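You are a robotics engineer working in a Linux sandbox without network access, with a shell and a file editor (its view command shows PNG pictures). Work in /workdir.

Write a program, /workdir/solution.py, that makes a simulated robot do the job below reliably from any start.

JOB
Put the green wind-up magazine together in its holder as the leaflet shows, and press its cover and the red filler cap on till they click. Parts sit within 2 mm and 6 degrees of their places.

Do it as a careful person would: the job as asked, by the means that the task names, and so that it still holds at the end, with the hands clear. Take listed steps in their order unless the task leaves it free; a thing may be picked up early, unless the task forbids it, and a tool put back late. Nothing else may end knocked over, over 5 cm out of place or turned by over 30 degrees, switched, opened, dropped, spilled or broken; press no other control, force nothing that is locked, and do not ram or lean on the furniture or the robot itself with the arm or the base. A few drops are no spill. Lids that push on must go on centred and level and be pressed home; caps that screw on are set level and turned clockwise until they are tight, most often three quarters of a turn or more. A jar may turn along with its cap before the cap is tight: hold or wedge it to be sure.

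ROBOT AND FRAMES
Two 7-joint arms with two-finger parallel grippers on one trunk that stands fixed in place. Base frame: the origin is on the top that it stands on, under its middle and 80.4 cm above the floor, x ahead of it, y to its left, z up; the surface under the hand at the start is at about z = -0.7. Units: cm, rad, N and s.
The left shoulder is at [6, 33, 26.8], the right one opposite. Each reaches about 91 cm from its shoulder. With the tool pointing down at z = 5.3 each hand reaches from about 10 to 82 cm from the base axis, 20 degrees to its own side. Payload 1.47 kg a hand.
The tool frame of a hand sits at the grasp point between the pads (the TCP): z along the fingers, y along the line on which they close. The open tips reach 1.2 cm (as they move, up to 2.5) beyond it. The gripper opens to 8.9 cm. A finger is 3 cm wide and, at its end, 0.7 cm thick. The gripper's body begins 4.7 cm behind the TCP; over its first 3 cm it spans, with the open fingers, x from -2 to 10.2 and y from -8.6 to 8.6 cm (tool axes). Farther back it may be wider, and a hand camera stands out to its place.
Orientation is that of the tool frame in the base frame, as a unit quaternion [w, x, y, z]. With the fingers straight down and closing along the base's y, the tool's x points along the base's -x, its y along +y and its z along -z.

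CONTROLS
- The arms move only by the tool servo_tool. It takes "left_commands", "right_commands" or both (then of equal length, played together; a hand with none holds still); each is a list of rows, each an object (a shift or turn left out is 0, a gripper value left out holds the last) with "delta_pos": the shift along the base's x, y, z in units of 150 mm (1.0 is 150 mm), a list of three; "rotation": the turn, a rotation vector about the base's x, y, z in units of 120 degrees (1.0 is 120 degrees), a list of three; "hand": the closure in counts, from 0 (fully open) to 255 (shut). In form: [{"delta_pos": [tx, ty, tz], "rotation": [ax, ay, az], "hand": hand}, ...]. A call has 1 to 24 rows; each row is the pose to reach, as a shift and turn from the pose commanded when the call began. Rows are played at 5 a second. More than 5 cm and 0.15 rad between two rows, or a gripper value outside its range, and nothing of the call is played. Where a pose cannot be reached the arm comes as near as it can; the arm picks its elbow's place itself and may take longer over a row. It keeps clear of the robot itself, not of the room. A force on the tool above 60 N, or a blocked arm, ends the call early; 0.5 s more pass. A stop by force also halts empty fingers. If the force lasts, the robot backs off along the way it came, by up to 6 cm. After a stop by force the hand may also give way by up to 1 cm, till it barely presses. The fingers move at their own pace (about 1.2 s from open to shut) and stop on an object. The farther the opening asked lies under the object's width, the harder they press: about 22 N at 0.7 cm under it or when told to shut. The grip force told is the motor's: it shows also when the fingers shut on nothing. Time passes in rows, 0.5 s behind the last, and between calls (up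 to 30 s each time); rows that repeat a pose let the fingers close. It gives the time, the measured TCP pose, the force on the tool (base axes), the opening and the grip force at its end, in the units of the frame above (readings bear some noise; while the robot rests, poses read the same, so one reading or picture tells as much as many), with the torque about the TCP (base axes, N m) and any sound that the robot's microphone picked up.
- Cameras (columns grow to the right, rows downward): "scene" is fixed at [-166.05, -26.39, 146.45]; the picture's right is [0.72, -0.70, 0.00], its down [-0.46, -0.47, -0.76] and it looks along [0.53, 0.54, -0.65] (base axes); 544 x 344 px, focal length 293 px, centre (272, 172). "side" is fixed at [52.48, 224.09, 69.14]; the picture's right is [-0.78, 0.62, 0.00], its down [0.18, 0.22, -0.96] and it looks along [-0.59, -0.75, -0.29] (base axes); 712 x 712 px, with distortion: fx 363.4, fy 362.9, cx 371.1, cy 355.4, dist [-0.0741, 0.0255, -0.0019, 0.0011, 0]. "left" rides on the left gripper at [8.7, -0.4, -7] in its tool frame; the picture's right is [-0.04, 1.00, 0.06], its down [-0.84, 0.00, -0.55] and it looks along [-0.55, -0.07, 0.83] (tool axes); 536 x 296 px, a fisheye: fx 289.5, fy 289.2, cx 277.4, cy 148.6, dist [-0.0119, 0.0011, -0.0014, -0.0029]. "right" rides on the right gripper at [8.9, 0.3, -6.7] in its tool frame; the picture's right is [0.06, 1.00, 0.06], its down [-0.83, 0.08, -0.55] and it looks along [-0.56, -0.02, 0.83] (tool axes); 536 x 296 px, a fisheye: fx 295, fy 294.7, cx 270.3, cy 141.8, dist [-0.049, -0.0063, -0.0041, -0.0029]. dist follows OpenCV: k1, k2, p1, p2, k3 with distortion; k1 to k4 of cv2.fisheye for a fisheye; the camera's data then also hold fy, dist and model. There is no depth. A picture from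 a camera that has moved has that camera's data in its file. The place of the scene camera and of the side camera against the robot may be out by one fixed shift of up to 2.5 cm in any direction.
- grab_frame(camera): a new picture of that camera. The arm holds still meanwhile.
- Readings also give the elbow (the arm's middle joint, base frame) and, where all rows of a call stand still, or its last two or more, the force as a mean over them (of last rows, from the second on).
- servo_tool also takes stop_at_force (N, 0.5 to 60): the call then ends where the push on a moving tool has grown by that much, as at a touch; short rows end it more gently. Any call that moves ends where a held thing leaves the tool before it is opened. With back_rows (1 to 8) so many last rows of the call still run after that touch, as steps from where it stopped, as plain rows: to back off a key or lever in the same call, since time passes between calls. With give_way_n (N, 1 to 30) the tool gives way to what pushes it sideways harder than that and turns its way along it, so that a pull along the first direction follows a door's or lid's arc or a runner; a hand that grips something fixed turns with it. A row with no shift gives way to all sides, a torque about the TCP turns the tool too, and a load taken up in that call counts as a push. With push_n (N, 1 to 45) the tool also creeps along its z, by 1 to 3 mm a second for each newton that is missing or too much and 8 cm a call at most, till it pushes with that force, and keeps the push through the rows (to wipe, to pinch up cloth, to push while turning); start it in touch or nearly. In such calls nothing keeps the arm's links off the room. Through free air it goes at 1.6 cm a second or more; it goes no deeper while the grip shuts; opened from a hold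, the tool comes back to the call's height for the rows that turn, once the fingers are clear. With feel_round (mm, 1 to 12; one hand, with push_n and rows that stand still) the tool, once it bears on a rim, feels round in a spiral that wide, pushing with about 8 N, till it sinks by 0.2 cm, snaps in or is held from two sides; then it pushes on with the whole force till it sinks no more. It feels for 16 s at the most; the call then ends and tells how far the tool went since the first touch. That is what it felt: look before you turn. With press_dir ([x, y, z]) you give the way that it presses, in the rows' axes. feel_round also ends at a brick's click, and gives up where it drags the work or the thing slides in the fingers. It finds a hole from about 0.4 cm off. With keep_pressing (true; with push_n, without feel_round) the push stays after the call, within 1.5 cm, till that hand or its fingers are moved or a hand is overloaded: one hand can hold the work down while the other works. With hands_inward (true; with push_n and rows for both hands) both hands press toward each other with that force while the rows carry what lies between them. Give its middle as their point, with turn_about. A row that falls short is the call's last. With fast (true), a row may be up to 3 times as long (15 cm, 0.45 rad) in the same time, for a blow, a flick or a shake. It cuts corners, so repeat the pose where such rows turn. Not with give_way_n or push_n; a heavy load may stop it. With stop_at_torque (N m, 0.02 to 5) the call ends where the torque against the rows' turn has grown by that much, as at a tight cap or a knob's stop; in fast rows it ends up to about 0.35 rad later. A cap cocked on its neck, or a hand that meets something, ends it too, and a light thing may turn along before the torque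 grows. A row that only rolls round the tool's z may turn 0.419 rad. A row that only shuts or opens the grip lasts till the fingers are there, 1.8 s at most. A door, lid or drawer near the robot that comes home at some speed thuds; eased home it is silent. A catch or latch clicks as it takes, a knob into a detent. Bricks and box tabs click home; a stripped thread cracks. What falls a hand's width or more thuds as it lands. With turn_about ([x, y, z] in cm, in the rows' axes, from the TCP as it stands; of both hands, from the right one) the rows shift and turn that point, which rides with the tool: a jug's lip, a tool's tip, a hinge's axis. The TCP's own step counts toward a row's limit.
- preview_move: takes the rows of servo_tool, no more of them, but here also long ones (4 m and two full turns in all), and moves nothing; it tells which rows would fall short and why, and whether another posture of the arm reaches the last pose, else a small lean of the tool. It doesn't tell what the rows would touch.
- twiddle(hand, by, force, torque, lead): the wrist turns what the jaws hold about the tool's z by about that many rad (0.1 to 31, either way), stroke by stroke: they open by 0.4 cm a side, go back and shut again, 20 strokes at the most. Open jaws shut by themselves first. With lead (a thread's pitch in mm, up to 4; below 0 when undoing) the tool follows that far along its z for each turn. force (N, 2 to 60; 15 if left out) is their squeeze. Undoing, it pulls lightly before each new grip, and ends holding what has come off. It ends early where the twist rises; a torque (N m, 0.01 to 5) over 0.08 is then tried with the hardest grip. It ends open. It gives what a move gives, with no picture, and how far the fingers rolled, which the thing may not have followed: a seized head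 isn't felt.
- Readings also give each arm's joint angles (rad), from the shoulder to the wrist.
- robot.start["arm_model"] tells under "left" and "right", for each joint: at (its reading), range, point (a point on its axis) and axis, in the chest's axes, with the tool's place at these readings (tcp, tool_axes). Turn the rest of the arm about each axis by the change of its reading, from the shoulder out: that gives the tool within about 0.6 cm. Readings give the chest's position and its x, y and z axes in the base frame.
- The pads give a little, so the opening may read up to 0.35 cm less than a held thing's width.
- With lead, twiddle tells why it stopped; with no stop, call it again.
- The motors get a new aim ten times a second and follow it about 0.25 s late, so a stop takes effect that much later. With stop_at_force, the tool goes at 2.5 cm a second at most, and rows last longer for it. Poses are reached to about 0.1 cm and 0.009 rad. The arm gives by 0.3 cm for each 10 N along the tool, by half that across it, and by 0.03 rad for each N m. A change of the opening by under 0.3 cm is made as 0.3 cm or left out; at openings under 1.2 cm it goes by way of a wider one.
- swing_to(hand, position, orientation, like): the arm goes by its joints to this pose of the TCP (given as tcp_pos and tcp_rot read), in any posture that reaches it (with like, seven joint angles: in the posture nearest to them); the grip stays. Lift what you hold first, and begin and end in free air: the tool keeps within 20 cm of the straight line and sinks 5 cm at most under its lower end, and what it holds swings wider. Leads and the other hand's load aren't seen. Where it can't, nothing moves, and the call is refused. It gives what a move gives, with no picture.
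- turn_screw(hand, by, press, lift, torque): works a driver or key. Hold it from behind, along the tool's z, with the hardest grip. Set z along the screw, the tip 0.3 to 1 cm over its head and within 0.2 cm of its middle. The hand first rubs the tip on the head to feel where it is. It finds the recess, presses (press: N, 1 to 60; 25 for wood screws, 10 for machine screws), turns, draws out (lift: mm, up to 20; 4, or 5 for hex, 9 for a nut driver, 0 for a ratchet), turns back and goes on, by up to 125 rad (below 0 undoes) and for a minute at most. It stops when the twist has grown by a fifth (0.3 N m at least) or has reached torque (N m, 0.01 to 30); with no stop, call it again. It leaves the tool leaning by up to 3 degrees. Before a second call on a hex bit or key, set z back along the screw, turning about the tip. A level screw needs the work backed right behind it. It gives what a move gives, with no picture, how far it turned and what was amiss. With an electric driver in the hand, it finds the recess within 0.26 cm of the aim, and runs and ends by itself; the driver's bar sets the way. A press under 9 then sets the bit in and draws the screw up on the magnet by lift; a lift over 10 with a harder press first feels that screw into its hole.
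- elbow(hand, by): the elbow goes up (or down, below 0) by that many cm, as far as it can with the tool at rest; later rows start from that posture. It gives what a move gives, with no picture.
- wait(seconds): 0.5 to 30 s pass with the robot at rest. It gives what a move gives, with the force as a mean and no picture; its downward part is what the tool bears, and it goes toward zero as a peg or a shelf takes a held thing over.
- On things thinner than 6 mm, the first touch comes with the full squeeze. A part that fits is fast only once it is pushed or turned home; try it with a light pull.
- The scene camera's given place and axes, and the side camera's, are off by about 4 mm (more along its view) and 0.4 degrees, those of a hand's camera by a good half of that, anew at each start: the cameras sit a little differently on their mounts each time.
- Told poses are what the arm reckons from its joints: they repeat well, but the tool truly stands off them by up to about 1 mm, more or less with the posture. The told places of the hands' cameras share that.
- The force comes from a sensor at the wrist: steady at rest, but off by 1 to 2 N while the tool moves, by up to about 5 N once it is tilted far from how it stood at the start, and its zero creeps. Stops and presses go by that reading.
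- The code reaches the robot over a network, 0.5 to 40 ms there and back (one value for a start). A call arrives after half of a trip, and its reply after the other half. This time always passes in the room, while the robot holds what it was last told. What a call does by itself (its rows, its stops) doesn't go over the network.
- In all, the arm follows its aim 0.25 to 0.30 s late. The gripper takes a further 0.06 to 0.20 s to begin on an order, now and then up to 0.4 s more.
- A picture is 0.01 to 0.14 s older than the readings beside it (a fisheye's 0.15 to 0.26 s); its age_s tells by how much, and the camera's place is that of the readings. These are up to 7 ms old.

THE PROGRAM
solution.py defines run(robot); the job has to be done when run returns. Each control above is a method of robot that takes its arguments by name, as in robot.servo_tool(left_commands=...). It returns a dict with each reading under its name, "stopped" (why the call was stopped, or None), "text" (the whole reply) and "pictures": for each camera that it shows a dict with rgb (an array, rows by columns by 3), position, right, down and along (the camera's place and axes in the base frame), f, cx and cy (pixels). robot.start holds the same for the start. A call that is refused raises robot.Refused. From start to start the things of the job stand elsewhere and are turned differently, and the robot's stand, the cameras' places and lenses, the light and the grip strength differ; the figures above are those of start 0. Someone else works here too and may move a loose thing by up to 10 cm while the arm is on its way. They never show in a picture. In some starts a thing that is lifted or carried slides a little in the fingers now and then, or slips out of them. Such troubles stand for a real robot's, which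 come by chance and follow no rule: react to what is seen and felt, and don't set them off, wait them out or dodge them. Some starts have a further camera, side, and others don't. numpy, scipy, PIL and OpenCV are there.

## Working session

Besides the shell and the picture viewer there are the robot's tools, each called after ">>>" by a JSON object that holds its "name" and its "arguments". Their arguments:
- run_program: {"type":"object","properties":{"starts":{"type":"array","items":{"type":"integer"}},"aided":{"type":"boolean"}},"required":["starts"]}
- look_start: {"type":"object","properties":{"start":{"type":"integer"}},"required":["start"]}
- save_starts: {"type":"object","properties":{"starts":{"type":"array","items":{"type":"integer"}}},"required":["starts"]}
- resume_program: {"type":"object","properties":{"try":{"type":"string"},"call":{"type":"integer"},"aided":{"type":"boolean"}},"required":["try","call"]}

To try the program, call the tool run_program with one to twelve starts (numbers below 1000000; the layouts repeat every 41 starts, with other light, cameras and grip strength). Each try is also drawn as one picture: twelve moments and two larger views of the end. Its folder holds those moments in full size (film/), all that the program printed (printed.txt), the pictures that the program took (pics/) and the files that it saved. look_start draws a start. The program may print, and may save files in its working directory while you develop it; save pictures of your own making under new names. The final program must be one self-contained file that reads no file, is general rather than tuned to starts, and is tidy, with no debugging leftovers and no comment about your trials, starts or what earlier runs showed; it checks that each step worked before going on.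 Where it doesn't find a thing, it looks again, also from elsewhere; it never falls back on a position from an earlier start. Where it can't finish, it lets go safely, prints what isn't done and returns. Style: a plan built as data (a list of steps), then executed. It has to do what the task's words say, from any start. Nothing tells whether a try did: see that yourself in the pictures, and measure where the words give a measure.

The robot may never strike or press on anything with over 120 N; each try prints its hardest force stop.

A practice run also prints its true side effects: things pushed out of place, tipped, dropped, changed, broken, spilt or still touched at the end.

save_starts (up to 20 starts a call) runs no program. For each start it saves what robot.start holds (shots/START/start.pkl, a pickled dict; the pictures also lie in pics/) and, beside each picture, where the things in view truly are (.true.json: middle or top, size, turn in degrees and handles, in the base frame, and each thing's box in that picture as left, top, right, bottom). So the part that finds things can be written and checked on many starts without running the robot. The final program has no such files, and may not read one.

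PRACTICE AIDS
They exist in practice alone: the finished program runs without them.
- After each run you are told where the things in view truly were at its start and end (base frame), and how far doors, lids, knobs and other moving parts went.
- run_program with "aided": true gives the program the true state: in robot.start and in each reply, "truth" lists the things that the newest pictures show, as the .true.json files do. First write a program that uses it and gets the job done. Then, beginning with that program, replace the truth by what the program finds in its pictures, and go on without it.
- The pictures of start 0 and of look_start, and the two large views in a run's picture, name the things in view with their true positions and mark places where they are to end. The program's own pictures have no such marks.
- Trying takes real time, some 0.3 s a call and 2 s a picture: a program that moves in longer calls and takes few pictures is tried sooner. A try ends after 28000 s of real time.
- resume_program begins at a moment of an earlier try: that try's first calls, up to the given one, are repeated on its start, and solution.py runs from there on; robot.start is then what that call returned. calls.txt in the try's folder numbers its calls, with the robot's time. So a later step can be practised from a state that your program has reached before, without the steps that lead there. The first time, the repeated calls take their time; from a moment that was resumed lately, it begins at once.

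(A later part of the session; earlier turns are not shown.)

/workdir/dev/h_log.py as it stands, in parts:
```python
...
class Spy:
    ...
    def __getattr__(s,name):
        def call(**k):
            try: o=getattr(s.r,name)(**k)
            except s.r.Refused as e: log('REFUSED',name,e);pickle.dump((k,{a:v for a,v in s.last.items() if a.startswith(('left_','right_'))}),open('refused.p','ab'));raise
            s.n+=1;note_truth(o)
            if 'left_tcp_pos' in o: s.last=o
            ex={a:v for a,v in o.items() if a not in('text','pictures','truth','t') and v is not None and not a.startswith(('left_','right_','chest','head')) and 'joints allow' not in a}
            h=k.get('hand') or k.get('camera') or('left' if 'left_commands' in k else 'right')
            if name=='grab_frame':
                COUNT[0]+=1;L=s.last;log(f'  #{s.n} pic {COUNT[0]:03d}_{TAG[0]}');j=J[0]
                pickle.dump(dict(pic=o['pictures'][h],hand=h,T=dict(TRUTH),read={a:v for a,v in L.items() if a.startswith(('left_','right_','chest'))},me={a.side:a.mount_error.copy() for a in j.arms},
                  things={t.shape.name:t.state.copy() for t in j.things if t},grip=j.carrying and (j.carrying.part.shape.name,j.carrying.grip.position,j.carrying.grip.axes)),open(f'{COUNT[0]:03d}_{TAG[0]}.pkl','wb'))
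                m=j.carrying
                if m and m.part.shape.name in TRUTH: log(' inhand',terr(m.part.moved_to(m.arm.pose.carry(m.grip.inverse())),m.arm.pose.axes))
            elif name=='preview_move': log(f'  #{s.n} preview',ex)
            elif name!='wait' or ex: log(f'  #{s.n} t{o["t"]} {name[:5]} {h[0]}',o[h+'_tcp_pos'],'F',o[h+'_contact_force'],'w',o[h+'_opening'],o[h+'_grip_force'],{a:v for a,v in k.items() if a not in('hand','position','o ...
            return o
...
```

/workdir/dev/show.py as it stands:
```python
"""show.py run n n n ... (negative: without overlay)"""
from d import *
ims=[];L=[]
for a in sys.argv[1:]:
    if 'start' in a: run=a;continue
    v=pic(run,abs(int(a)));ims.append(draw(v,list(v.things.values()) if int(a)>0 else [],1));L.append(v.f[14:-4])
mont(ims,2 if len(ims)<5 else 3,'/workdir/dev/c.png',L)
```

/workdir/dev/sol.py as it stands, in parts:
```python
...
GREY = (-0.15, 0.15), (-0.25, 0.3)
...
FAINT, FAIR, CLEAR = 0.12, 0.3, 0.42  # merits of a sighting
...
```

View /workdir/dev/c.png

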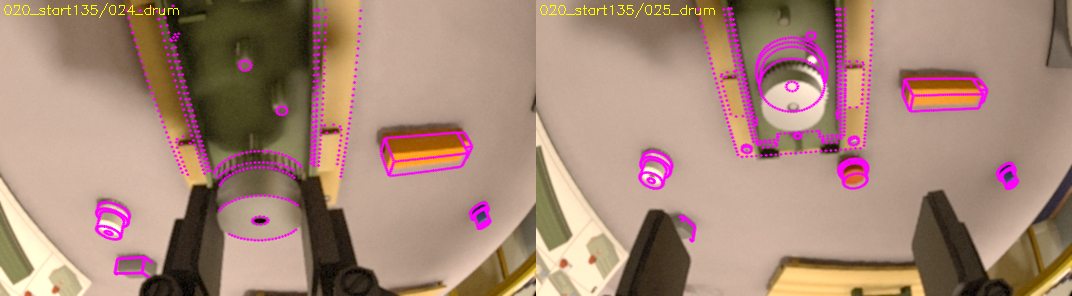

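```bash
cd /workdir; grep -n -i "above 60\|60 N\|blocked" runs/020_start136/log.txt runs/020_start136/calls.txt | cut -c1-260; dev/sec 020_start136 '===== seat the spring' 'RESULT' | grep -v "^ #[0-9]* swing.*w 8.8" | grep -B7 -A3 "PRINT" | head -60; cat src/e_arm.py
```

```text
runs/020_start136/log.txt:548:  #486 t737.5 servo l [52.61, -9.2, 6.19] F [-4.1, 0.1, 0.8] w 3.52 0.5  {'stopped': 'stopped in row 4 (left hand): the force on the tool passed its limit at 60 N (the readings are from after the stop); the commanded pose is now t
runs/020_start136/log.txt:549:  #487 t738.6 wait r [27.5, -47.69, 55.92] F [0.1, 0.4, 0.7] w 8.88 0.1  {'stops so far': '1, the hardest at 60 N'}
runs/020_start136/log.txt:552:  #489 t740.2 servo l [54.02, -9.31, 4.78] F [-5.8, 2.0, 3.8] w 3.8 2.3  {'stops so far': '1, the hardest at 60 N'}
runs/020_start136/log.txt:553:  #490 t741.6 servo l [54.17, -9.63, 4.42] F [-2.0, -3.7, 0.7] w 3.65 0.0 {'stop_at_force': 3.5} {'stopped': "stopped in row 5 (left hand): the force on the tool changed by as much as was asked; the commanded pose now lies on the 
runs/020_start136/log.txt:554:  #491 t743.3 servo l [54.36, -9.5, 4.21] F [-3.3, -2.3, 1.2] w 3.73 0.0 {'stop_at_force': 3.5} {'stopped': "stopped in row 5 (left hand): the force on the tool changed by as much as was asked; the commanded pose now lies on the r
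runs/020_start136/log.txt:556:  #492 t744.8 servo l [54.36, -9.45, 4.24] F [-2.7, -3.4, 1.2] w 4.47 0.0  {'stops so far': '1, the hardest at 60 N'}
runs/020_start136/log.txt:558:  #493 t746.4 servo l [54.45, -9.35, 11.0] F [-1.8, -0.4, -0.2] w 4.33 0.1  {'stops so far': '1, the hardest at 60 N'}
runs/020_start136/log.txt:560:  #494 t748.0 swing l [54.86, -8.66, 35.66] F [-1.5, -0.5, 0.1] w 4.33 0.0  {'stops so far': '1, the hardest at 60 N'}
runs/020_start136/log.txt:561:  #495 t750.0 servo l [54.88, -8.68, 35.59] F [-1.6, -0.5, -0.1] w 8.88 0.1  {'stops so far': '1, the hardest at 60 N'}
runs/020_start136/log.txt:562:  #496 t751.0 wait r [27.5, -47.7, 55.92] F [0.1, 0.5, 0.8] w 8.88 0.1  {'stops so far': '1, the hardest at 60 N'}
runs/020_start136/log.txt:565:  #498 t752.6 swing l [51.4, -2.99, 35.57] F [-1.7, -0.2, 0.3] w 8.88 0.1  {'stops so far': '1, the hardest at 60 N'}
runs/020_start136/log.txt:566:  #499 t754.0 swing l [55.85, -6.94, 35.58] F [-1.9, -0.4, 0.0] w 8.88 0.1  {'stops so far': '1, the hardest at 60 N'}
runs/020_start136/log.txt:567:  #500 t755.0 wait r [27.5, -47.7, 55.92] F [0.3, 0.5, 0.9] w 8.88 0.0  {'stops so far': '1, the hardest at 60 N'}
runs/020_start136/log.txt:571:  #502 t758.7 swing l [27.41, -8.63, 35.58] F [-1.4, -0.5, 0.1] w 8.88 0.1  {'stops so far': '1, the hardest at 60 N'}
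runs/020_start136/log.txt:572:  #503 t761.0 swing l [17.58, 14.9, 35.62] F [-1.6, -0.7, 0.1] w 8.88 0.1  {'stops so far': '1, the hardest at 60 N'}
runs/020_start136/log.txt:573:  #504 t762.0 wait r [27.5, -47.7, 55.92] F [0.2, 0.6, 0.9] w 8.88 0.0  {'stops so far': '1, the hardest at 60 N'}
runs/020_start136/log.txt:575:  #506 t766.3 swing l [19.33, -5.35, 35.63] F [-1.5, -0.4, 0.3] w 8.88 0.0  {'stops so far': '1, the hardest at 60 N'}
runs/020_start136/log.txt:576:  #507 t767.4 wait r [27.5, -47.7, 55.92] F [0.2, 0.4, 0.9] w 8.88 0.0  {'stops so far': '1, the hardest at 60 N'}
runs/020_start136/log.txt:578:  #509 t769.4 swing l [29.25, -6.05, 35.58] F [-1.5, -0.7, 0.2] w 8.88 0.0  {'stops so far': '1, the hardest at 60 N'}
runs/020_start136/log.txt:579:  #510 t770.6 swing l [40.23, -2.77, 35.53] F [-1.7, -0.4, 0.3] w 8.88 0.1  {'stops so far': '1, the hardest at 60 N'}
runs/020_start136/log.txt:580:  #511 t771.6 wait r [27.51, -47.7, 55.92] F [0.4, 0.5, 0.8] w 8.88 0.1  {'stops so far': '1, the hardest at 60 N'}
runs/020_start136/log.txt:582:  #513 t774.6 swing l [53.46, 12.18, 35.6] F [-1.8, -0.7, 0.1] w 8.88 0.2  {'stops so far': '1, the hardest at 60 N'}
runs/020_start136/log.txt:583:  #514 t776.8 swing l [41.19, 14.88, 35.59] F [-1.5, -0.6, 0.0] w 8.88 0.0  {'stops so far': '1, the hardest at 60 N'}
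runs/020_start136/log.txt:584:  #515 t777.8 wait r [27.5, -47.7, 55.92] F [0.1, 0.3, 0.9] w 8.88 0.1  {'stops so far': '1, the hardest at 60 N'}
runs/020_start136/log.txt:586:  #517 t779.1 swing l [42.79, 28.56, 35.54] F [-1.6, -0.7, 0.6] w 8.88 0.1  {'stops so far': '1, the hardest at 60 N'}
runs/020_start136/log.txt:587:  #518 t781.0 swing l [40.66, 40.72, 35.58] F [-1.6, -0.8, 0.4] w 8.88 0.0  {'stops so far': '1, the hardest at 60 N'}
runs/020_start136/log.txt:588:  #519 t782.0 wait r [27.48, -47.73, 55.9] F [0.2, 0.0, 0.6] w 8.88 0.0  {'stops so far': '1, the hardest at 60 N'}
runs/020_start136/log.txt:590:  #521 t783.9 swing l [33.63, 41.02, 35.61] F [-1.7, -0.8, 0.5] w 8.88 0.1  {'stops so far': '1, the hardest at 60 N'}
runs/020_start136/log.txt:591:  #522 t784.9 swing l [26.58, 41.63, 35.57] F [-1.6, -0.7, 0.5] w 8.88 0.0  {'stops so far': '1, the hardest at 60 N'}
runs/020_start136/log.txt:592:  #523 t785.9 swing l [19.64, 42.28, 35.57] F [-1.5, -0.7, 0.5] w 8.88 0.0  {'stops so far': '1, the hardest at 60 N'}
runs/020_start136/log.txt:593:  #524 t786.9 wait r [27.48, -47.72, 55.91] F [0.1, 0.1, 0.7] w 8.88 0.2  {'stops so far': '1, the hardest at 60 N'}
runs/020_start136/log.txt:596:  #526 t791.7 swing l [37.15, 28.22, 27.57] F [-1.5, -0.6, 0.4] w 8.88 0.0  {'stops so far': '1, the hardest at 60 N'}
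runs/020_start136/log.txt:597:  #527 t793.2 swing l [38.45, -0.13, 19.62] F [-1.3, -0.5, 0.3] w 8.88 0.0  {'stops so far': '1, the hardest at 60 N'}
runs/020_start136/log.txt:598:  #528 t794.3 wait r [27.49, -47.71, 55.91] F [0.2, 0.0, 0.7] w 8.88 0.1  {'stops so far': '1, the hardest at 60 N'}
runs/020_start136/log.txt:601:  #530 t795.9 swing l [41.73, 0.83, 22.27] F [-1.5, -0.7, 0.2] w 8.88 0.1  {'stops so far': '1, the hardest at 60 N'}
runs/020_start136/log.txt:602:  #531 t797.1 swing l [42.19, 0.13, 24.91] F [-1.3, -0.6, 0.4] w 8.88 0.1  {'stops so far': '1, the hardest at 60 N'}
runs/020_start136/log.txt:603:  #532 t798.5 swing l [41.32, -3.53, 27.62] F [-1.2, -0.5, 0.4] w 8.88 0.1  {'stops so far': '1, the hardest at 60 N'}
runs/020_start136/log.txt:604:  #533 t799.5 wait r [27.49, -47.73, 55.9] F [0.3, 0.1, 0.6] w 8.88 0.1  {'stops so far': '1, the hardest at 60 N'}
runs/020_start136/log.txt:608:  #535 t802.4 servo l [41.29, -3.52, 27.58] F [-1.4, -0.5, 0.4] w 5.08 0.0  {'stops so far': '1, the hardest at 60 N'}
runs/020_start136/log.txt:609:  #536 t803.9 swing l [44.31, -1.48, 20.08] F [-1.4, -0.4, 0.7] w 5.08 0.1  {'stops so far': '1, the hardest at 60 N'}
runs/020_start136/log.txt:610:  #537 t805.2 swing l [42.31, -0.21, 12.49] F [-1.4, -0.6, 0.5] w 5.08 0.1  {'stops so far': '1, the hardest at 60 N'}
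runs/020_start136/log.txt:611:  #538 t806.2 wait r [27.49, -47.72, 55.91] F [0.1, 0.2, 0.6] w 8.88 0.1  {'stops so far': '1, the hardest at 60 N'}
runs/020_start136/log.txt:614:  #540 t807.7 servo l [41.78, -0.18, 6.42] F [-1.4, -0.4, 0.6] w 5.08 0.1  {'stops so far': '1, the hardest at 60 N'}
runs/020_start136/log.txt:615:  #541 t808.7 wait r [27.48, -47.73, 55.91] F [0.1, 0.0, 0.5] w 8.88 0.0  {'stops so far': '1, the hardest at 60 N'}
runs/020_start136/log.txt:618:  #543 t809.8 servo l [41.77, -0.17, 5.45] F [-1.4, -0.5, 0.5] w 5.08 0.0  {'stops so far': '1, the hardest at 60 N'}
runs/020_start136/log.txt:619:  #544 t813.4 servo l [41.81, -0.15, 3.44] F [-1.4, -0.7, 0.5] w 5.08 0.1 {'stop_at_force': 3.5} {'stops so far': '1, the hardest at 60 N'}
runs/020_start136/log.txt:621:  #545 t814.9 servo l [41.82, -0.16, 3.46] F [-1.5, -0.6, 0.7] w 3.65 22.9  {'stops so far': '1, the hardest at 60 N'}
runs/020_start136/log.txt:622:  #546 t816.0 wait r [27.48, -47.72, 55.91] F [0.0, 0.0, 0.6] w 8.88 0.0  {'stops so far': '1, the hardest at 60 N'}
runs/020_start136/log.txt:625:  #548 t817.6 servo l [41.77, -0.07, 7.42] F [-1.6, -0.6, -0.4] w 3.65 23.2  {'stops so far': '1, the hardest at 60 N'}
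runs/020_start136/log.txt:626:  #549 t819.7 swing l [32.5, 1.81, 7.4] F [-1.4, -0.5, -0.3] w 3.65 22.7  {'stops so far': '1, the hardest at 60 N'}
runs/020_start136/log.txt:627:  #550 t821.0 swing l [24.2, 5.49, 7.33] F [-1.2, -0.6, -0.4] w 3.65 23.1  {'stops so far': '1, the hardest at 60 N'}
runs/020_start136/log.txt:628:  #551 t822.0 wait r [27.48, -47.72, 55.91] F [0.0, -0.1, 0.5] w 8.88 0.0  {'stops so far': '1, the hardest at 60 N'}
runs/020_start136/log.txt:632:  #553 t823.9 servo l [28.26, 5.49, 7.37] F [-1.5, -0.5, -0.5] w 3.65 22.8  {'stops so far': '1, the hardest at 60 N'}
runs/020_start136/log.txt:633:  #554 t828.6 servo l [28.23, 5.49, 4.57] F [-1.5, -0.3, 0.6] w 3.65 23.1 {'stop_at_force': 3.5} {'stopped': "stopped in row 21 (left hand): the force on the tool changed by as much as was asked; the commanded pose now lies on the
runs/020_start136/log.txt:635:  #555 t830.0 servo l [28.22, 5.49, 4.57] F [-1.5, -0.5, 0.6] w 4.15 0.2  {'stops so far': '1, the hardest at 60 N'}
runs/020_start136/log.txt:636:  #556 t831.4 servo l [28.26, 5.53, 7.43] F [-1.2, -0.5, 0.5] w 4.15 0.0  {'stops so far': '1, the hardest at 60 N'}
runs/020_start136/log.txt:637:  #557 t832.3 servo l [28.26, 5.52, 7.55] F [-1.4, -0.5, 0.5] w 4.15 0.0  {'stops so far': '1, the hardest at 60 N'}
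runs/020_start136/log.txt:638:  #558 t834.1 servo l [28.26, 5.53, 7.54] F [-1.3, -0.4, 0.4] w 0.0 17.1  {'stops so far': '1, the hardest at 60 N'}
runs/020_start136/log.txt:639:  #559 t838.2 servo l [28.21, 5.55, 5.34] F [-1.5, -0.4, 1.1] w 0.0 17.5 {'stop_at_force': 3.5} {'stopped': "stopped in row 18 (left hand): the force on the tool changed by as much as was asked; the commanded pose now lies on the 
runs/020_start136/log.txt:641:  #560 t840.4 servo l [28.22, 5.57, 11.34] F [-1.3, -0.6, 0.6] w 8.88 0.1  {'stops so far': '1, the hardest at 60 N'}
runs/020_start136/log.txt:642:  #561 t841.4 wait r [27.48, -47.72, 55.91] F [-0.2, 0.1, 0.4] w 8.88 0.0  {'stops so far': '1, the hardest at 60 N'}
runs/020_start136/log.txt:648:  #563 t842.8 swing l [34.72, 15.45, 15.48] F [-1.2, -0.2, 0.2] w 8.88 0.0  {'stops so far': '1, the hardest at 60 N'}
runs/020_start136/log.txt:649:  #564 t843.9 swing l [37.53, 27.14, 19.56] F [-1.7, -0.4, 0.4] w 8.88 0.1  {'stops so far': '1, the hardest at 60 N'}
runs/020_start136/log.txt:650:  #565 t844.9 wait r [27.49, -47.71, 55.91] F [-0.1, 0.0, 0.4] w 8.88 0.0  {'stops so far': '1, the hardest at 60 N'}
runs/020_start136/log.txt:653:  #567 t847.1 swing l [39.49, 28.08, 22.26] F [-1.5, -0.4, 0.3] w 8.88 0.0  {'stops so far': '1, the hardest at 60 N'}
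runs/020_start136/log.txt:654:  #568 t848.2 swing l [40.13, 27.57, 24.88] F [-1.7, -0.4, 0.0] w 8.88 0.0  {'stops so far': '1, the hardest at 60 N'}
runs/020_start136/log.txt:655:  #569 t849.3 swing l [40.13, 25.11, 27.54] F [-1.7, -0.5, 0.5] w 8.88 0.0  {'stops so far': '1, the hardest at 60 N'}
runs/020_start136/log.txt:656:  #570 t850.3 wait r [27.48, -47.73, 55.9] F [-0.1, -0.1, 0.4] w 8.88 0.2  {'stops so far': '1, the hardest at 60 N'}
runs/020_start136/log.txt:659:  #572 t852.9 swing l [47.56, 25.76, 18.74] F [-1.4, -0.6, 0.4] w 8.88 0.1  {'stops so far': '1, the hardest at 60 N'}
runs/020_start136/log.txt:660:  #573 t855.0 swing l [42.53, 28.3, 9.96] F [-1.5, -0.7, 0.5] w 8.88 0.1  {'stops so far': '1, the hardest at 60 N'}
runs/020_start136/log.txt:661:  #574 t856.0 wait r [27.48, -47.72, 55.91] F [0.0, -0.1, 0.4] w 8.88 0.0  {'stops so far': '1, the hardest at 60 N'}
runs/020_start136/log.txt:668:  #576 t857.8 servo l [42.54, 28.28, 9.98] F [-1.4, -0.7, 0.5] w 7.0 0.1  {'stops so far': '1, the hardest at 60 N'}
runs/020_start136/log.txt:669:  #577 t860.3 swing l [40.47, 28.27, 11.5] F [-1.3, -0.6, 0.1] w 7.0 0.1  {'stops so far': '1, the hardest at 60 N'}
runs/020_start136/log.txt:670:  #578 t861.3 wait r [27.48, -47.72, 55.91] F [0.0, -0.2, 0.4] w 8.88 0.1  {'stops so far': '1, the hardest at 60 N'}
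runs/020_start136/log.txt:673:  #580 t862.8 servo l [40.44, 28.32, 5.43] F [-1.2, -0.5, 0.4] w 7.0 0.0  {'stops so far': '1, the hardest at 60 N'}
runs/020_start136/log.txt:674:  #581 t863.8 wait r [27.48, -47.72, 55.91] F [-0.1, -0.1, 0.4] w 8.88 0.1  {'stops so far': '1, the hardest at 60 N'}
runs/020_start136/log.txt:677:  #583 t864.9 servo l [40.51, 28.31, 4.45] F [-1.3, -0.6, 0.5] w 7.0 0.1  {'stops so far': '1, the hardest at 60 N'}
runs/020_start136/log.txt:678:  #584 t868.5 servo l [40.48, 28.31, 2.41] F [-1.4, -0.5, 0.5] w 7.0 0.0 {'stop_at_force': 3.5} {'stops so far': '1, the hardest at 60 N'}
runs/020_start136/log.txt:680:  #585 t870.2 servo l [40.49, 28.31, 2.43] F [-1.9, -0.5, 2.4] w 5.55 22.5  {'stops so far': '1, the hardest at 60 N'}
runs/020_start136/log.txt:681:  #586 t871.3 wait r [27.48, -47.72, 55.91] F [0.1, -0.1, 0.4] w 8.88 0.0  {'stops so far': '1, the hardest at 60 N'}
runs/020_start136/log.txt:684:  #588 t872.9 servo l [40.42, 28.34, 6.35] F [-1.2, -0.4, 0.2] w 5.55 22.7  {'stops so far': '1, the hardest at 60 N'}
runs/020_start136/log.txt:685:  #589 t875.0 swing l [31.93, 17.74, 6.35] F [-1.2, -0.5, 0.3] w 5.55 22.6  {'stops so far': '1, the hardest at 60 N'}
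runs/020_start136/log.txt:686:  #590 t877.0 swing l [21.22, 12.7, 6.35] F [-1.2, -0.6, 0.4] w 5.55 21.8  {'stops so far': '1, the hardest at 60 N'}
runs/020_start136/log.txt:687:  #591 t878.0 wait r [27.48, -47.72, 55.91] F [0.0, 0.1, 0.5] w 8.88 0.0  {'stops so far': '1, the hardest at 60 N'}
runs/020_start136/log.txt:691:  #593 t880.5 servo l [28.86, 10.88, 6.33] F [-1.5, -0.4, 0.4] w 5.55 23.1  {'stops so far': '1, the hardest at 60 N'}
runs/020_start136/log.txt:692:  #594 t883.3 servo l [28.87, 10.82, 5.2] F [-1.3, -0.1, 1.1] w 5.55 22.6 {'stop_at_force': 3.5} {'stopped': "stopped in row 11 (left hand): the force on the tool changed by as much as was asked; the commanded pose now lies on the
runs/020_start136/log.txt:693:  #595 t884.4 servo l [28.85, 10.78, 5.23] F [-1.4, -0.4, 1.0] w 5.55 22.1 {'stop_at_force': 3.5} {'stopped': "stopped in row 3 (left hand): the force on the tool changed by as much as was asked; the commanded pose now lies on the
runs/020_start136/log.txt:695:  #596 t885.5 wait r [27.48, -47.72, 55.91] F [-0.2, 0.1, 0.4] w 8.88 0.1  {'stops so far': '1, the hardest at 60 N'}
runs/020_start136/log.txt:699:  #598 t886.5 servo l [28.8, 10.85, 5.47] F [-1.4, -0.5, 0.3] w 5.55 22.8  {'stops so far': '1, the hardest at 60 N'}
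runs/020_start136/log.txt:700:  #599 t887.4 servo l [28.69, 10.89, 5.46] F [-1.4, -0.4, 0.2] w 5.55 23.1  {'stops so far': '1, the hardest at 60 N'}
runs/020_start136/log.txt:701:  #600 t889.1 servo l [28.78, 10.84, 5.19] F [-1.0, -0.4, 1.3] w 5.55 22.8 {'stop_at_force': 3.5} {'stopped': "stopped in row 6 (left hand): the force on the tool changed by as much as was asked; the commanded pose now lies on the
runs/020_start136/log.txt:703:  #601 t890.0 servo l [28.71, 10.89, 5.49] F [-1.5, -0.2, 0.3] w 5.55 22.5  {'stops so far': '1, the hardest at 60 N'}
runs/020_start136/log.txt:704:  #602 t891.0 servo l [28.77, 10.81, 5.47] F [-1.3, -0.3, 0.1] w 5.55 22.7  {'stops so far': '1, the hardest at 60 N'}
runs/020_start136/log.txt:705:  #603 t892.9 servo l [28.76, 10.8, 4.82] F [-1.4, 0.1, 1.2] w 5.55 22.3 {'stop_at_force': 3.5} {'stopped': "stopped in row 7 (left hand): the force on the tool changed by as much as was asked; the commanded pose now lies on the r
runs/020_start136/log.txt:707:  #604 t894.3 servo l [28.76, 10.81, 4.81] F [-1.3, -0.1, 0.5] w 6.08 0.1  {'stops so far': '1, the hardest at 60 N'}
< truncated lines 96-128 >
...and): the force on the tool changed by as much as was asked; the commanded pose now lies on the ro
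runs/020_start136/log.txt:765:  #644 t955.6 servo l [28.81, 5.9, 6.34] F [-1.3, 0.2, 0.6] w 2.27 0.0  {'stops so far': '1, the hardest at 60 N'}
runs/020_start136/log.txt:766:  #645 t956.7 servo l [28.8, 5.89, 7.55] F [-1.4, 0.1, 0.5] w 2.27 0.1  {'stops so far': '1, the hardest at 60 N'}
runs/020_start136/log.txt:767:  #646 t957.7 servo l [28.75, 5.84, 9.16] F [-1.3, 0.0, 0.3] w 2.27 0.2  {'stops so far': '1, the hardest at 60 N'}
runs/020_start136/log.txt:768:  #647 t959.3 servo l [28.75, 5.83, 9.16] F [-1.3, 0.1, 0.4] w 0.0 18.6  {'stops so far': '1, the hardest at 60 N'}
runs/020_start136/log.txt:769:  #648 t963.3 servo l [28.79, 5.78, 7.05] F [-1.7, 0.2, 1.3] w 0.0 17.1 {'stop_at_force': 3.5} {'stopped': "stopped in row 18 (left hand): the force on the tool changed by as much as was asked; the commanded pose now lies on the r
runs/020_start136/log.txt:771:  #649 t965.5 servo l [28.78, 5.82, 13.03] F [-1.4, 0.1, 0.5] w 8.88 0.0  {'stops so far': '1, the hardest at 60 N'}
runs/020_start136/log.txt:772:  #650 t966.5 wait r [27.48, -47.72, 55.91] F [-0.3, 0.1, 0.2] w 8.88 0.0  {'stops so far': '1, the hardest at 60 N'}
runs/020_start136/log.txt:778:  #652 t967.5 swing l [28.76, 5.92, 9.86] F [-1.6, 0.0, 0.6] w 8.88 0.1  {'stops so far': '1, the hardest at 60 N'}
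runs/020_start136/log.txt:779:  #653 t968.5 servo l [28.8, 5.9, 9.12] F [-1.5, 0.1, 0.7] w 8.88 0.0  {'stops so far': '1, the hardest at 60 N'}
runs/020_start136/log.txt:780:  #654 t970.8 servo l [28.79, 5.9, 9.1] F [-1.5, 0.2, 0.6] w 0.0 17.5  {'stops so far': '1, the hardest at 60 N'}
runs/020_start136/log.txt:781:  #655 t974.7 servo l [28.82, 5.86, 7.05] F [-1.5, 0.1, 1.4] w 0.0 17.1 {'stop_at_force': 3.5} {'stopped': "stopped in row 17 (left hand): the force on the tool changed by as much as was asked; the commanded pose now lies on the r
runs/020_start136/log.txt:783:  #656 t977.9 servo l [28.86, 5.82, 6.88] F [-13.0, 14.5, 43.3] w 0.0 17.2 {'push_n': 45, 'press_dir': [0, 0, -1]} {'heard': 'snap', 'stops so far': '1, the hardest at 60 N'}
runs/020_start136/log.txt:784:  #657 t978.8 servo l [28.69, 5.94, 7.28] F [-1.4, 0.2, 0.1] w 0.0 16.6  {'stops so far': '1, the hardest at 60 N'}
runs/020_start136/log.txt:785:  #658 t980.4 servo l [28.79, 5.92, 6.95] F [-1.5, 0.1, 1.0] w 0.0 16.8 {'stop_at_force': 3.5} {'stopped': "stopped in row 6 (left hand): the force on the tool changed by as much as was asked; the commanded pose now lies on the ro
runs/020_start136/log.txt:787:  #659 t981.6 servo l [28.76, 5.94, 10.42] F [-1.5, 0.2, 0.4] w 0.0 17.2  {'stops so far': '1, the hardest at 60 N'}
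runs/020_start136/log.txt:789:  #660 t983.5 swing l [40.62, 30.28, 25.65] F [-1.5, 0.1, 0.4] w 0.0 16.8  {'stops so far': '1, the hardest at 60 N'}
runs/020_start136/log.txt:790:  #661 t986.1 swing l [31.73, 55.04, 40.73] F [-1.7, 0.2, 0.2] w 0.0 16.4  {'stops so far': '1, the hardest at 60 N'}
runs/020_start136/log.txt:791:  #662 t987.8 swing l [8.34, 65.9, 55.98] F [-1.3, 0.3, 0.5] w 0.0 16.5  {'stops so far': '1, the hardest at 60 N'}
lower pick -0.04 xy [-0.07 0.012]
 #110 servo l [39.18,13.92,3.43] F [-0.5,-0.2,0.9] w 3.15 23.2 
 #112 pic 019_drum
measure_grip [ 0.012 -0.003 -0.04 ] w -0.03
 #113 servo l [39.2,13.87,7.35] F [-0.5,0.0,0.2] w 3.15 22.7 
 #114 swing l [33.84,15.91,7.34] F [-0.5,-0.1,0.4] w 3.0 0.3 
 #115 swing l [33.89,15.91,7.36] F [-0.5,0.0,0.5] w 0.0 18.0 {'stopped': 'stopped (left hand): the held thing left the tool; the c
PRINT the drum is not in the fingers.
 #116 servo l [33.85,15.91,11.01] F [-0.6,-0.1,0.4] w 0.0 17.4 
 #117 swing l [32.81,7.22,15.33] F [-0.5,0.0,0.4] w 0.0 17.5 
 #118 swing l [30.99,14.75,19.57] F [-0.6,-0.2,0.5] w 0.0 18.1 
--
 #136 swing l [28.66,16.25,7.45] F [-0.3,-0.1,0.4] w 3.12 22.3 
 #138 pic 024_drum
 inhand true -0.06,0.08,0.07
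sight_holder [ 0.015 0.022 0.003 -0.001]
 #139 servo l [28.75,14.15,7.43] F [-0.5,-0.2,0.3] w 3.12 23.1 
 #140 servo l [28.83,14.2,5.31] F [-0.7,-0.1,1.5] w 0.0 16.9 {'stopped': 'stopped in row 17 (left hand): the held thing left the t
lower insert 0.67 xy [ 0.063 -0.047]
PRINT the drum is not in the fingers.
 #141 servo l [28.81,14.2,8.72] F [-0.6,-0.3,0.2] w 0.0 19.0 {'stopped': 'stopped in row 2 (left hand): the held thing left the to
 #142 swing l [32.14,7.83,14.17] F [-0.5,0.0,0.4] w 0.0 17.7 
 #143 swing l [32.03,13.96,19.6] F [-0.6,-0.3,0.4] w 0.0 18.2 
# ---------------------------------------------------------------- arms

WRIST_LENGTH = 24.7


def beads(start, end, radius, count):
    """Spheres (x, y, z, radius) in a row."""
    return np.c_[np.linspace(start, end, count), np.full(count, radius)]


def gap_between(first, second):
    apart = np.linalg.norm(first[:, None, :3] - second[None, :, :3], axis=2)
    return (apart - first[:, None, 3] - second[None, :, 3]).min()


POLE = np.vstack([beads([-2, 0, 12], [-15, 0, 70], 2.4, 20), beads([-12, -4, 79], [-12, 4, 79], 6.5, 3)])
# The robot's mast with its foot and bracket: all that it may hide from a camera, and what the arms keep away from.
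MAST = np.vstack([beads([0, 0, 1], [0, 0, 6], 5.0, 3), beads([-8, 0, 10], [4.0, 0, 10], 3.4, 6), POLE])
MAST_CORE = np.vstack([beads([0, 0, 1], [0, 0, 6], 3.2, 3), beads([-8, 0, 10], [3.0, 0, 10], 0.8, 8), POLE])


def hand_spheres(pose, opening):
    """The gripper above its finger tips, with its camera and the box opposite."""
    rows = [beads([8.9, 0, -7.6], [9.6, 0, -8.6], 2.3, 2), beads([8, 0, -10], [4, 0, -13], 1.6, 3)]
    for side in (-1, 1):
        finger, end = side * opening / 2, tip_reach(opening)
        rows += [beads([0, side * 1.8, -8.5], [0, side * 1.0, -14], 3.8, 3),
                 beads([-4.6, side, -9.5], [-4.6, side, -13], 2.2, 2),
                 beads([0, finger + side * 0.4, end - 4], [0, finger + side * 2.6, end - 7.5], 1.8, 3)]
    spheres = np.vstack(rows)
    spheres[:, :3] = pose.world(spheres[:, :3])
    return spheres


class Arm:
    """One arm: its kinematics and its plain moves. `readings` is shared with the other arm."""

    def __init__(self, robot, side, readings):
        self.robot, self.side, self.readings = robot, side, readings
        self.model = {key: np.array(value, float) for key, value in robot.start["arm_model"][side].items()}
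        self.chest = np.array(readings["chest position"], float)
        self.shoulder = self.model["point"][0] + self.chest
        self.aim, self.parking = self.pose, self.joints
        picture = robot.start["pictures"][side]
        self.lens = self.pose.local(np.array(picture["position"]))
        self.sight = np.array(picture["along"]) @ self.pose.axes
        self.mount_error = np.zeros(6)
        self.clicks, self.barred = 0, []

    @property
    def pose(self):
        axes = Rotation.from_quat(np.roll(self.readings[self.side + "_tcp_rot"], -1)).as_matrix()
        return Pose(np.array(self.readings[self.side + "_tcp_pos"], float), axes)

    @property
    def joints(self):
        return np.array(self.readings[self.side + "_joint angles"], float)

    @property
    def opening(self):
        return self.readings[self.side + "_opening"]

    def chain(self, joints):
        """The joints' points and axes, and the tool's pose."""
        spin, shift, points, axes = np.eye(3), self.chest, [], []
        for point, axis, angle in zip(self.model["point"], self.model["axis"], joints - self.model["at"]):
            points.append(spin @ point + shift)
            axes.append(spin @ axis)
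            spin = spin @ turn(axis * angle)
            shift = points[-1] - spin @ point
        tool = Pose(spin @ self.model["tcp"] + shift, spin @ self.model["tool_axes"].T)
        return np.array(points), np.array(axes), tool

    def polar(self, pose):
        """The wrist's radius and bearing about the shoulder; the tool's height, twist and pitch."""
        wrist = pose.world(-WRIST_LENGTH * UP) - self.shoulder
        bearing = np.arctan2(wrist[1], wrist[0])
        heading = np.arctan2(pose.axes[0, 1], -pose.axes[1, 1])
        return np.array([np.hypot(*wrist[:2]), bearing, pose.position[2], wrap(heading - bearing),
                         np.arctan2(pose.axes[2, 0], -pose.axes[2, 2])])

    def from_polar(self, radius, bearing, height, twist, pitch):
        axes = tool_axes(bearing + twist, pitch)
        wrist = self.shoulder + radius * np.array([np.cos(bearing), np.sin(bearing), 0])
        return Pose(wrist + WRIST_LENGTH * axes[:, 2], axes).at_height(height)

    def posture(self, pose):
        """The joint angles that reach the pose with the elbow up, or None."""
        if not 19 < np.linalg.norm(pose.world(-WRIST_LENGTH * UP) - self.shoulder) < 71.5:
            return None
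        if any(pose.apart(barred) < 2 for barred in self.barred):
            return None
        _, bearing, _, twist, _ = self.polar(pose)
        first, last = np.sign(self.model["axis"][[0, 6], 2])
        joints = np.array([first * bearing, -0.1, 0, 2.1, 0, 1.14, last * twist])
        ease = np.array([1, 1, 0.1, 1, 1, 1, 1])
        for _ in range(30):
            points, axes, tool = self.chain(joints)
            miss = np.r_[(pose.position - tool.position) / 30, turn_between(tool.axes, pose.axes)]
            if np.abs(miss).max() < 2e-3:
                low, high = self.model["range"].T
                return joints if np.all((joints > low + 0.06) & (joints < high - 0.06)) else None
            slope = np.c_[np.cross(axes, tool.position - points) / 30, axes].T
            step = ease * (slope.T @ np.linalg.solve(slope * ease @ slope.T + 1e-3 * np.eye(6), miss))
            joints = joints + step / max(1, np.abs(step).max() / 0.4)
        return None

    def pedestal(self):
        foot = np.r_[self.shoulder[:2], 0]
        return np.vstack([beads(foot - UP, foot, 6.3, 1), beads(foot + 3 * UP, foot + 15 * UP, 5.0, 5),
                          beads(foot + 19 * UP, foot, 6.0, 1), beads(self.shoulder, foot, 10.0, 1)])

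    def links(self, joints):
        """Spheres round the upper arm, and round the forearm and wrist."""
        points, axes, tool = self.chain(joints)
        bend = points[4] + axes[4] * ((points[3] - points[4]) @ axes[4])
        upper = np.vstack([beads(points[1], points[2], 7.0, 6)[1:], beads(points[3], bend, 7.5, 2)])
        lower = np.vstack([beads(bend, points[4], 5.5, 7), beads(points[4] - 3 * axes[5], points[4] + 3 * axes[5], 5.5, 2),
                           beads(tool.world(-WRIST_LENGTH * UP), tool.world(-17 * UP), 4.6, 3)])
        return upper, lower

    def body(self, joints):
        return np.vstack([*self.links(joints), hand_spheres(self.chain(joints)[2], FULL_OPENING)])

    def silhouette(self, joints):
        """Spheres that cover all of it but the hand in a picture."""
        return np.vstack([self.pedestal(), np.vstack(self.links(joints)) + (0, 0, 0, 1.5)])

    def looking_at(self, target, distance, heading, slant):
        """The pose in which the camera aims at the target, `slant` off the vertical."""
        axes = tool_axes(heading, np.arctan2(-self.sight[0], self.sight[2]) - slant)
        return Pose(target - axes @ (self.lens + distance * self.sight), axes)

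    def _note(self, reply, aim):
        """Takes in a reply; True if the move went all the way."""
        self.readings.update(reply)
        self.clicks += any(sound in str(reply.get("heard")) for sound in ("snap", "click"))
        fell_short = "out of reach" in reply["text"]
        if fell_short and aim:
            self.barred.append(aim)
        whole = not (reply["stopped"] or fell_short)
        self.aim = aim if whole and aim else self.pose
        return whole

    def _rows(self, pose, stride, rests, opening=None):
        shift, spin = pose.position - self.aim.position, turn_between(self.aim.axes, pose.axes)
        count = int(max(np.linalg.norm(shift) / stride, np.linalg.norm(spin) / 0.13)) + 1
        count = min(count, 24 - rests)
        grip = {} if opening is None else {"hand": float(np.clip(255 * (1 - opening / FULL_OPENING), 0, 255))}
        shares = [step / count for step in range(1, count + 1)] + [1.0] * rests
        return {self.side + "_commands": [{"delta_pos": (shift * share / 15).tolist(),
                                           "rotation": (spin * share / np.radians(120)).tolist(), **grip}
                                          for share in shares]}

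    def can_slide(self, pose):
        return "fall short" not in self.robot.preview_move(**self._rows(pose, 4.0, 0))["text"]

    def slide(self, pose, stride=3.0, rests=1, opening=None, **options):
        """Moves in a straight line."""
        reply = self.robot.servo_tool(**self._rows(pose, stride, rests, opening), **options)
        return self._note(reply, None if "push_n" in options else pose)

    def lower(self, goal, beyond, slack=0.3):
        """Goes down through the goal till it touches, twice if it stops short; gives the height left over the goal."""
        opening = self.opening
        for _ in range(2):
            self.slide(goal.shifted(-beyond * UP), 0.15, stop_at_force=3.5)
            if self.pose.position[2] < goal.position[2] + slack or self.opening < opening - 0.3:
                break
        return self.pose.position[2] - goal.position[2]

    def rise(self, height, stride=2.0):
        """Goes straight up, if the TCP is under that height."""
        if self.aim.position[2] < height - 0.1:
            self.slide(self.aim.at_height(height), stride)

    def set_opening(self, opening):
        if abs(opening - self.opening) > 0.1:
            self.slide(self.aim, opening=opening, rests=2)

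    def swing(self, pose, joints, halvings=3):
        """Moves by the joints; short stretches on which that is refused are made in a straight line."""
        orientation = np.roll(Rotation.from_matrix(pose.axes).as_quat(), 1)
        try:
            return self._note(self.robot.swing_to(hand=self.side, position=pose.position.tolist(),
                                                  orientation=orientation.tolist(), like=joints.tolist()), pose)
        except self.robot.Refused:
            if pose.apart(self.aim) < 14:
                arrived = self.can_slide(pose) and self.slide(pose, stop_at_force=10)
            else:
                middle = (self.joints + joints) / 2
                arrived = halvings > 0 and all(self.swing(*stop, halvings - 1)
                                               for stop in ((self.chain(middle)[2], middle), (pose, joints)))
        if not arrived:
            self.barred.append(pose)
        return arrived

    def rest(self):
        self._note(self.robot.wait(seconds=0.5), self.aim)

    def look(self):
        self.rest()
        picture = self.robot.grab_frame(camera=self.side)["pictures"][self.side]
        return View(picture, self.pose, self.opening, self.mount_error)
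```

```bash
cd /workdir && sed -i "s/if a not in('text','pictures','truth','t')/if a not in('text','pictures','truth','t','stops so far')/" dev/h_log.py; for r in 020_start136 020_start125; do grep "find_part ball" runs/$r/log.txt | head -1 | cut -c1-70; dev/sec $r '===== seat the ballast' 'RESULT' | grep -v "^ #[0-9]* \(swing\|servo\|wait\)\|^route" | sed -E 's/ #[0-9]+ pic 0*([0-9]+)_.*/p\1/' | head -48 | tr '\n' ';'; echo; done
```

```text
find_part ballast weight [0.57] true 0.16,0.06,0.01 yaw -2 (2.2s)
===== seat the ballast #419;p76;find_part ballast [0.26] true -0.45,0.07,-0.03 yaw 7;p77;find_part ballast [0.24] true -12.25,7.47,-0.03 yaw -11;PRINT the ballast was not found.;p78;p79;p80;p81;p82;p83;find_part ballast [0.46] true -0.03,-0.09,-0.03 yaw -2;p84;find_part ballast [0.31] true -12.87,7.50,-0.03 yaw -2;p85;find_part ballast [0.33] true -12.87,7.50,-0.03 yaw -2;best_move ballast left seat=False room 0.7 pitch -0.25;p86;support sight_part ballast 0.04 true -12.78,7.70,-0.03 yaw 3;PRINT the ballast is not where it was seen.;p87;find_part ballast [0.29] true -16.28,9.40,-0.03 yaw -11;p88;find_part ballast [0.33] true -16.28,9.40,-0.03 yaw -11;best_move ballast left seat=False room 0.5 pitch 0.68;p89;support sight_part ballast 0.45 true -16.31,9.06,-0.03 yaw -20;p90;support sight_part ballast 0.20 true -16.27,9.06,-0.03 yaw -20;lower pick 1.13 xy [-1.053 -0.171];PRINT the fingers could not close on the ballast.;p91;find_part ballast [0.10] true -13.71,6.86,-0.03 yaw -19;p92;find_part ballast [0.13] true -13.71,6.86,-0.03 yaw -19;PRINT the ballast was not found.;p93;p94;p95;p96;p97;p98;find_part ballast [0.42] true 0.12,0.12,-0.03 yaw -2;p99;find_part ballast [0.24] true -0.52,0.05,-0.03 yaw 7;p100;find_part ballast [0.23] true -0.52,0.05,-0.03 yaw 7;
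find_part ballast weight [0.54] true 0.03,-0.01,-0.19 yaw -3 (2.8s)
===== seat the ballast #313;p58;find_part ballast [0.30] true 0.03,0.03,-0.06 yaw -3;p59;find_part ballast [0.30] true 0.17,0.15,-0.06 yaw -3;PRINT the ballast was not found.;p60;p61;p62;p63;p64;p65;find_part ballast [0.45] true 0.15,0.10,-0.06 yaw -3;p66;find_part ballast [0.29] true 0.08,0.02,-0.06 yaw -11;p67;find_part ballast [0.32] true -0.00,0.12,-0.06 yaw -3;best_move ballast right seat=True room 2.9 pitch 0.00;p68;support sight_part ballast 0.83 true -0.05,-0.01,-0.02 yaw 0;p69;support sight_part ballast 0.58 true -0.06,-0.02,-0.01 yaw 0;lower pick 0.03 xy [0.016 0.034];p70;measure_grip [-0.038 -0. 0.044] w -0.06;p71; inhand true -0.08,0.04,0.04 yaw 0;sight_holder [ 0.02 0.038 0.004 -0.001];lower insert 0.02 xy [0.027 0.071];lower touch 0.05 xy [-0.013 -0.037];p72;sight_holder [-0.034 0.021 -0.002 0.001];support check_seated ballast 0.63 true -0.08,0.08,-0.03 yaw -0;RESULT true -0.10,-0.04,0.02 yaw -0;
```

```bash
cd /workdir/dev && python show.py 020_start136 -76 -77 85 89 020_start125 -58 -59
```

```text
(no output)
```

View /workdir/dev/c.png

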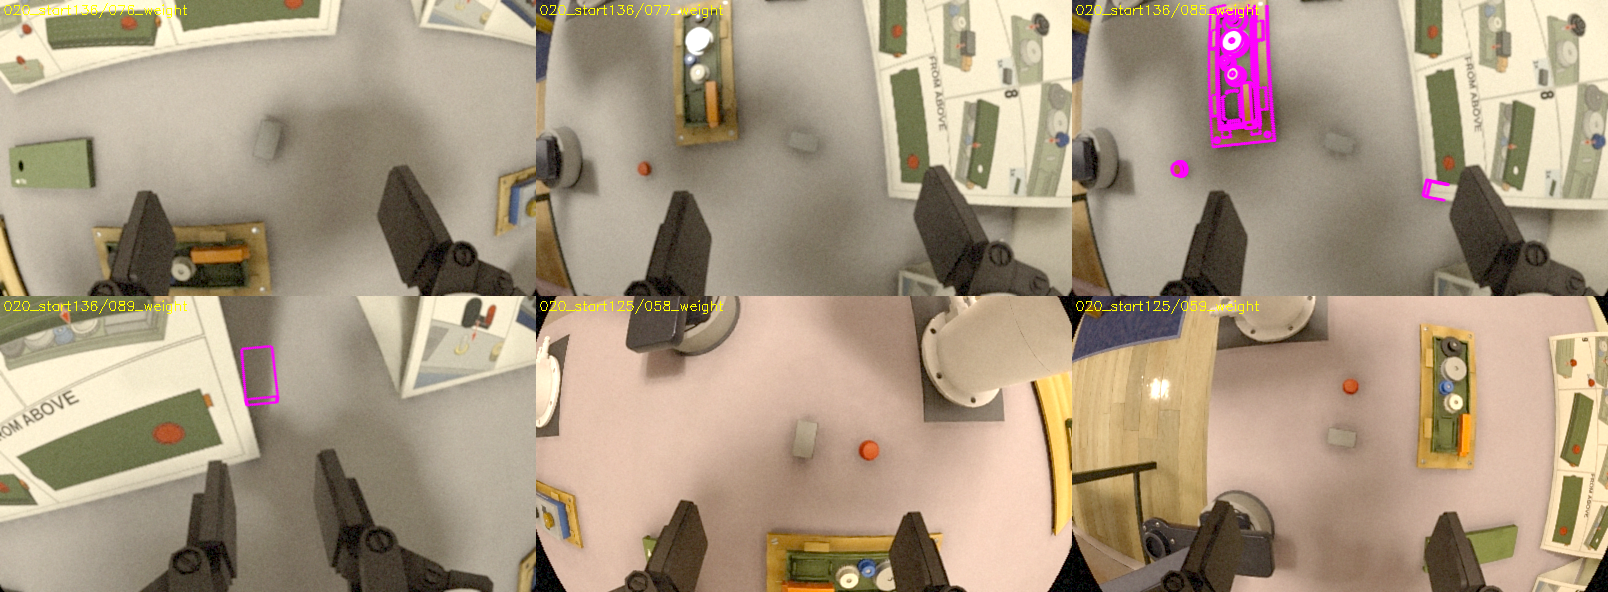

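```bash
cd /workdir
cat src/f_space.py; cat dev/t25.py
```

```text
# ---------------------------------------------------------------- free space

GRID_CORNER, GRID_SHAPE = np.array([-40, -100, 0]), (140, 220, 46)
TALLEST = 30
AMPLE = 2.5


def tip_spheres(pose, opening):
    half, end = opening / 2 + 0.4, tip_reach(opening) - 0.4
    spheres = np.vstack([beads([-1.1, side * half, end - up], [1.1, side * half, end - up], 0.45 + 0.1 * up, 4)
                         for side in (-1, 1) for up in (0, 0.8, 2)])
    spheres[:, :3] = pose.world(spheres[:, :3])
    return spheres


class Space:
    """Where the arms may go: inside a convex fence, above what stands on the bench and clear of the robot."""

    def __init__(self, arms):
        self.arms, self.fence = arms, np.zeros(len(COMPASS))
        self.posts = np.vstack([MAST, *map(Arm.pedestal, arms)])
        self.feet = np.array([np.zeros(2), *[arm.shoulder[:2] for arm in arms]])
        for arm in arms:
            self.allow(np.vstack([arm.body(arm.joints), MAST, [*arm.shoulder, 13]]))
        self.set_relief(np.full(GRID_SHAPE[:2], TALLEST), 0.0)

    def other(self, arm):
        return self.arms[arm is self.arms[0]]

    def allow(self, spheres):
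        self.fence = np.maximum(self.fence, (spheres[:, :2] @ COMPASS.T + spheres[:, 3:]).max(0))

    def set_relief(self, heights, bench):
        self.heights, self.corner = heights, GRID_CORNER + bench * UP
        solid = np.arange(GRID_SHAPE[2]) <= heights[..., None]
        self.distance = ndimage.distance_transform_edt(~solid) - (ndimage.distance_transform_edt(solid) - 1).clip(0)

    def height_at(self, point):
        return ndimage.map_coordinates(self.heights, (point - self.corner)[:2, None], order=0, mode="nearest")[0]

    def above_relief(self, spheres):
        """The gap to the relief. As that overstates things, gaps under 1 cm only shrink toward 0."""
        cells = (spheres[:, :3] - self.corner).T
        gap = (ndimage.map_coordinates(self.distance, cells, order=1, mode="nearest") - spheres[:, 3]).min()
        return gap if gap > 1 else 2 / (3 - gap)

    def room(self, arm, postures, opening, load=None):
        """About the least gap that the arm leaves in these postures while the other arm is parked.

        With `load` (points in the tool's frame), these and the finger tips must clear the relief too.
        """
        other, pedestal, least = self.other(arm), arm.pedestal(), np.inf
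        fixed = np.vstack([MAST_CORE, other.pedestal(), other.body(other.parking)])
        for joints in postures:
            tool = arm.chain(joints)[2]
            upper, lower = arm.links(joints)
            hand, tips = hand_spheres(tool, opening), tip_spheres(tool, opening)
            outer, whole = np.vstack([lower[4:], hand]), np.vstack([upper, lower, hand])
            if load is not None:
                tips = np.vstack([tips, np.c_[tool.world(load), np.zeros(len(load))]])
                outer = np.vstack([outer, tips])
            inside = (self.fence - whole[:, :2] @ COMPASS.T - whole[:, 3:]).min()
            # Less the margins that the robot keeps from itself.
            spare = min(gap_between(whole, fixed) - 2, gap_between(hand, pedestal) - 2,
                        gap_between(lower[4:], pedestal) + 0.5, gap_between(tips, self.posts) - 0.6)
            least = min(least, AMPLE + 2 * inside, self.above_relief(outer), 0.7 + min(spare, 2 * spare))
        return least

    def sight_gap(self, arm, pose, target):
        """By how much the camera's line of sight to the target passes the robot's posts."""
        return gap_between(beads(pose.world(arm.lens), target + UP, 0, 16), self.posts)

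    def room_at(self, arm, poses, opening, load=None):
        postures = []
        for pose in poses:
            postures.append(arm.posture(pose))
            if postures[-1] is None:
                return -np.inf
        return self.room(arm, postures, opening, load)

    def route(self, arm, goal, load):
        """The lowest way to the goal that leaves ample room, else the roomiest: its room and its stops."""
        start, end = arm.polar(arm.aim), arm.polar(goal)
        wanted = min(self.room(arm, [arm.joints], arm.opening, load), self.room_at(arm, [goal], arm.opening, load))
        wanted = min(AMPLE, wanted - 0.12 * abs(wanted) - 0.02)
        best = -np.inf, []
        for height, bulge in product(np.arange(min(start[2], end[2]), 60, 5), (0, 7, -7, 15, -15)):
            hops = int(max(np.max(np.abs(end - start) / (9, 1.0, np.inf, 7, 0.35)), abs(bulge) / 4)) + 1
            shares = np.linspace(0, 1, hops + 1)
            path = start + shares[:, None] * (end - start)
            path[:, 0] += bulge * np.sin(np.pi * shares)
            path[:, 2] = path[:, 2].clip(height)
            poses = [arm.aim.at_height(height)][:int(height > start[2] + 0.2)]
            poses += [arm.from_polar(*place) for place in path[1:-1]]
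            poses += [goal.at_height(height)][:int(height > end[2] + 0.2)] + [goal]
            postures = [arm.posture(pose) for pose in poses]
            if any(joints is None for joints in postures):
                continue
            room = np.inf
            for before, after in zip([arm.joints, *postures], postures):
                count = int(np.max(np.abs(after - before) * (12, 10, 6, 8, 4, 5, 2.5))) + 2
                room = min(room, self.room(arm, np.linspace(before, after, count)[1:], arm.opening, load))
                if room < best[0]:
                    break
            if room > best[0] + 0.03:
                best = room, list(zip(poses, postures))
            if best[0] >= wanted:
                break
        return best
"""survey detection benchmark: merit of best, error; and best false merit (true place excluded)"""
from d import *
from multiprocessing import Pool
def go(run):
    r=prep(run)
    if not r: return ''
    O,h,T=r;out=[];found=[h,in_holder(h)];lev=h.world(-PLATE*UP)[2];t=time.process_time()
    for sh in PARTS:
        if sh.name not in T: continue
        c=np.array(T[sh.name]['centre']);far=lambda p:1.*(np.linalg.norm(p-h.position)>45)+.25*(sh is BALLAST and abs(p[0]-6)<8.5 and abs(abs(p[1])-33)<7)
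        like=Thing(sh,lev*UP,0,h.size)
        for o in O: s=Overview.spot_part(o,like);o.spot_part=lambda l,s=s:s
        m,p=find_part(O,like,found,far);e=np.hypot(*(p.position-c)[:2]) if p else 99
        mf,_=find_part(O,like,found+[true_thing(T,sh)],lambda p:max(far(p),1.*(np.hypot(*(p-c)[:2])<3)))
        out.append('%2.0f/%2.0f%s'%(100*m,100*max(mf,0),'!' if e>1.2 else ' '))
        if m>FAINT: found.append(p)
    return run[-12:]+' '+' '.join(out)
if __name__=='__main__':
    cv2.setNumThreads(1)
    for l in Pool(2).imap(go,sorted(r for p in sys.argv[1:] for r in glob.glob('/workdir/runs/'+p) if os.path.isdir(r))): print(l,flush=True)
```

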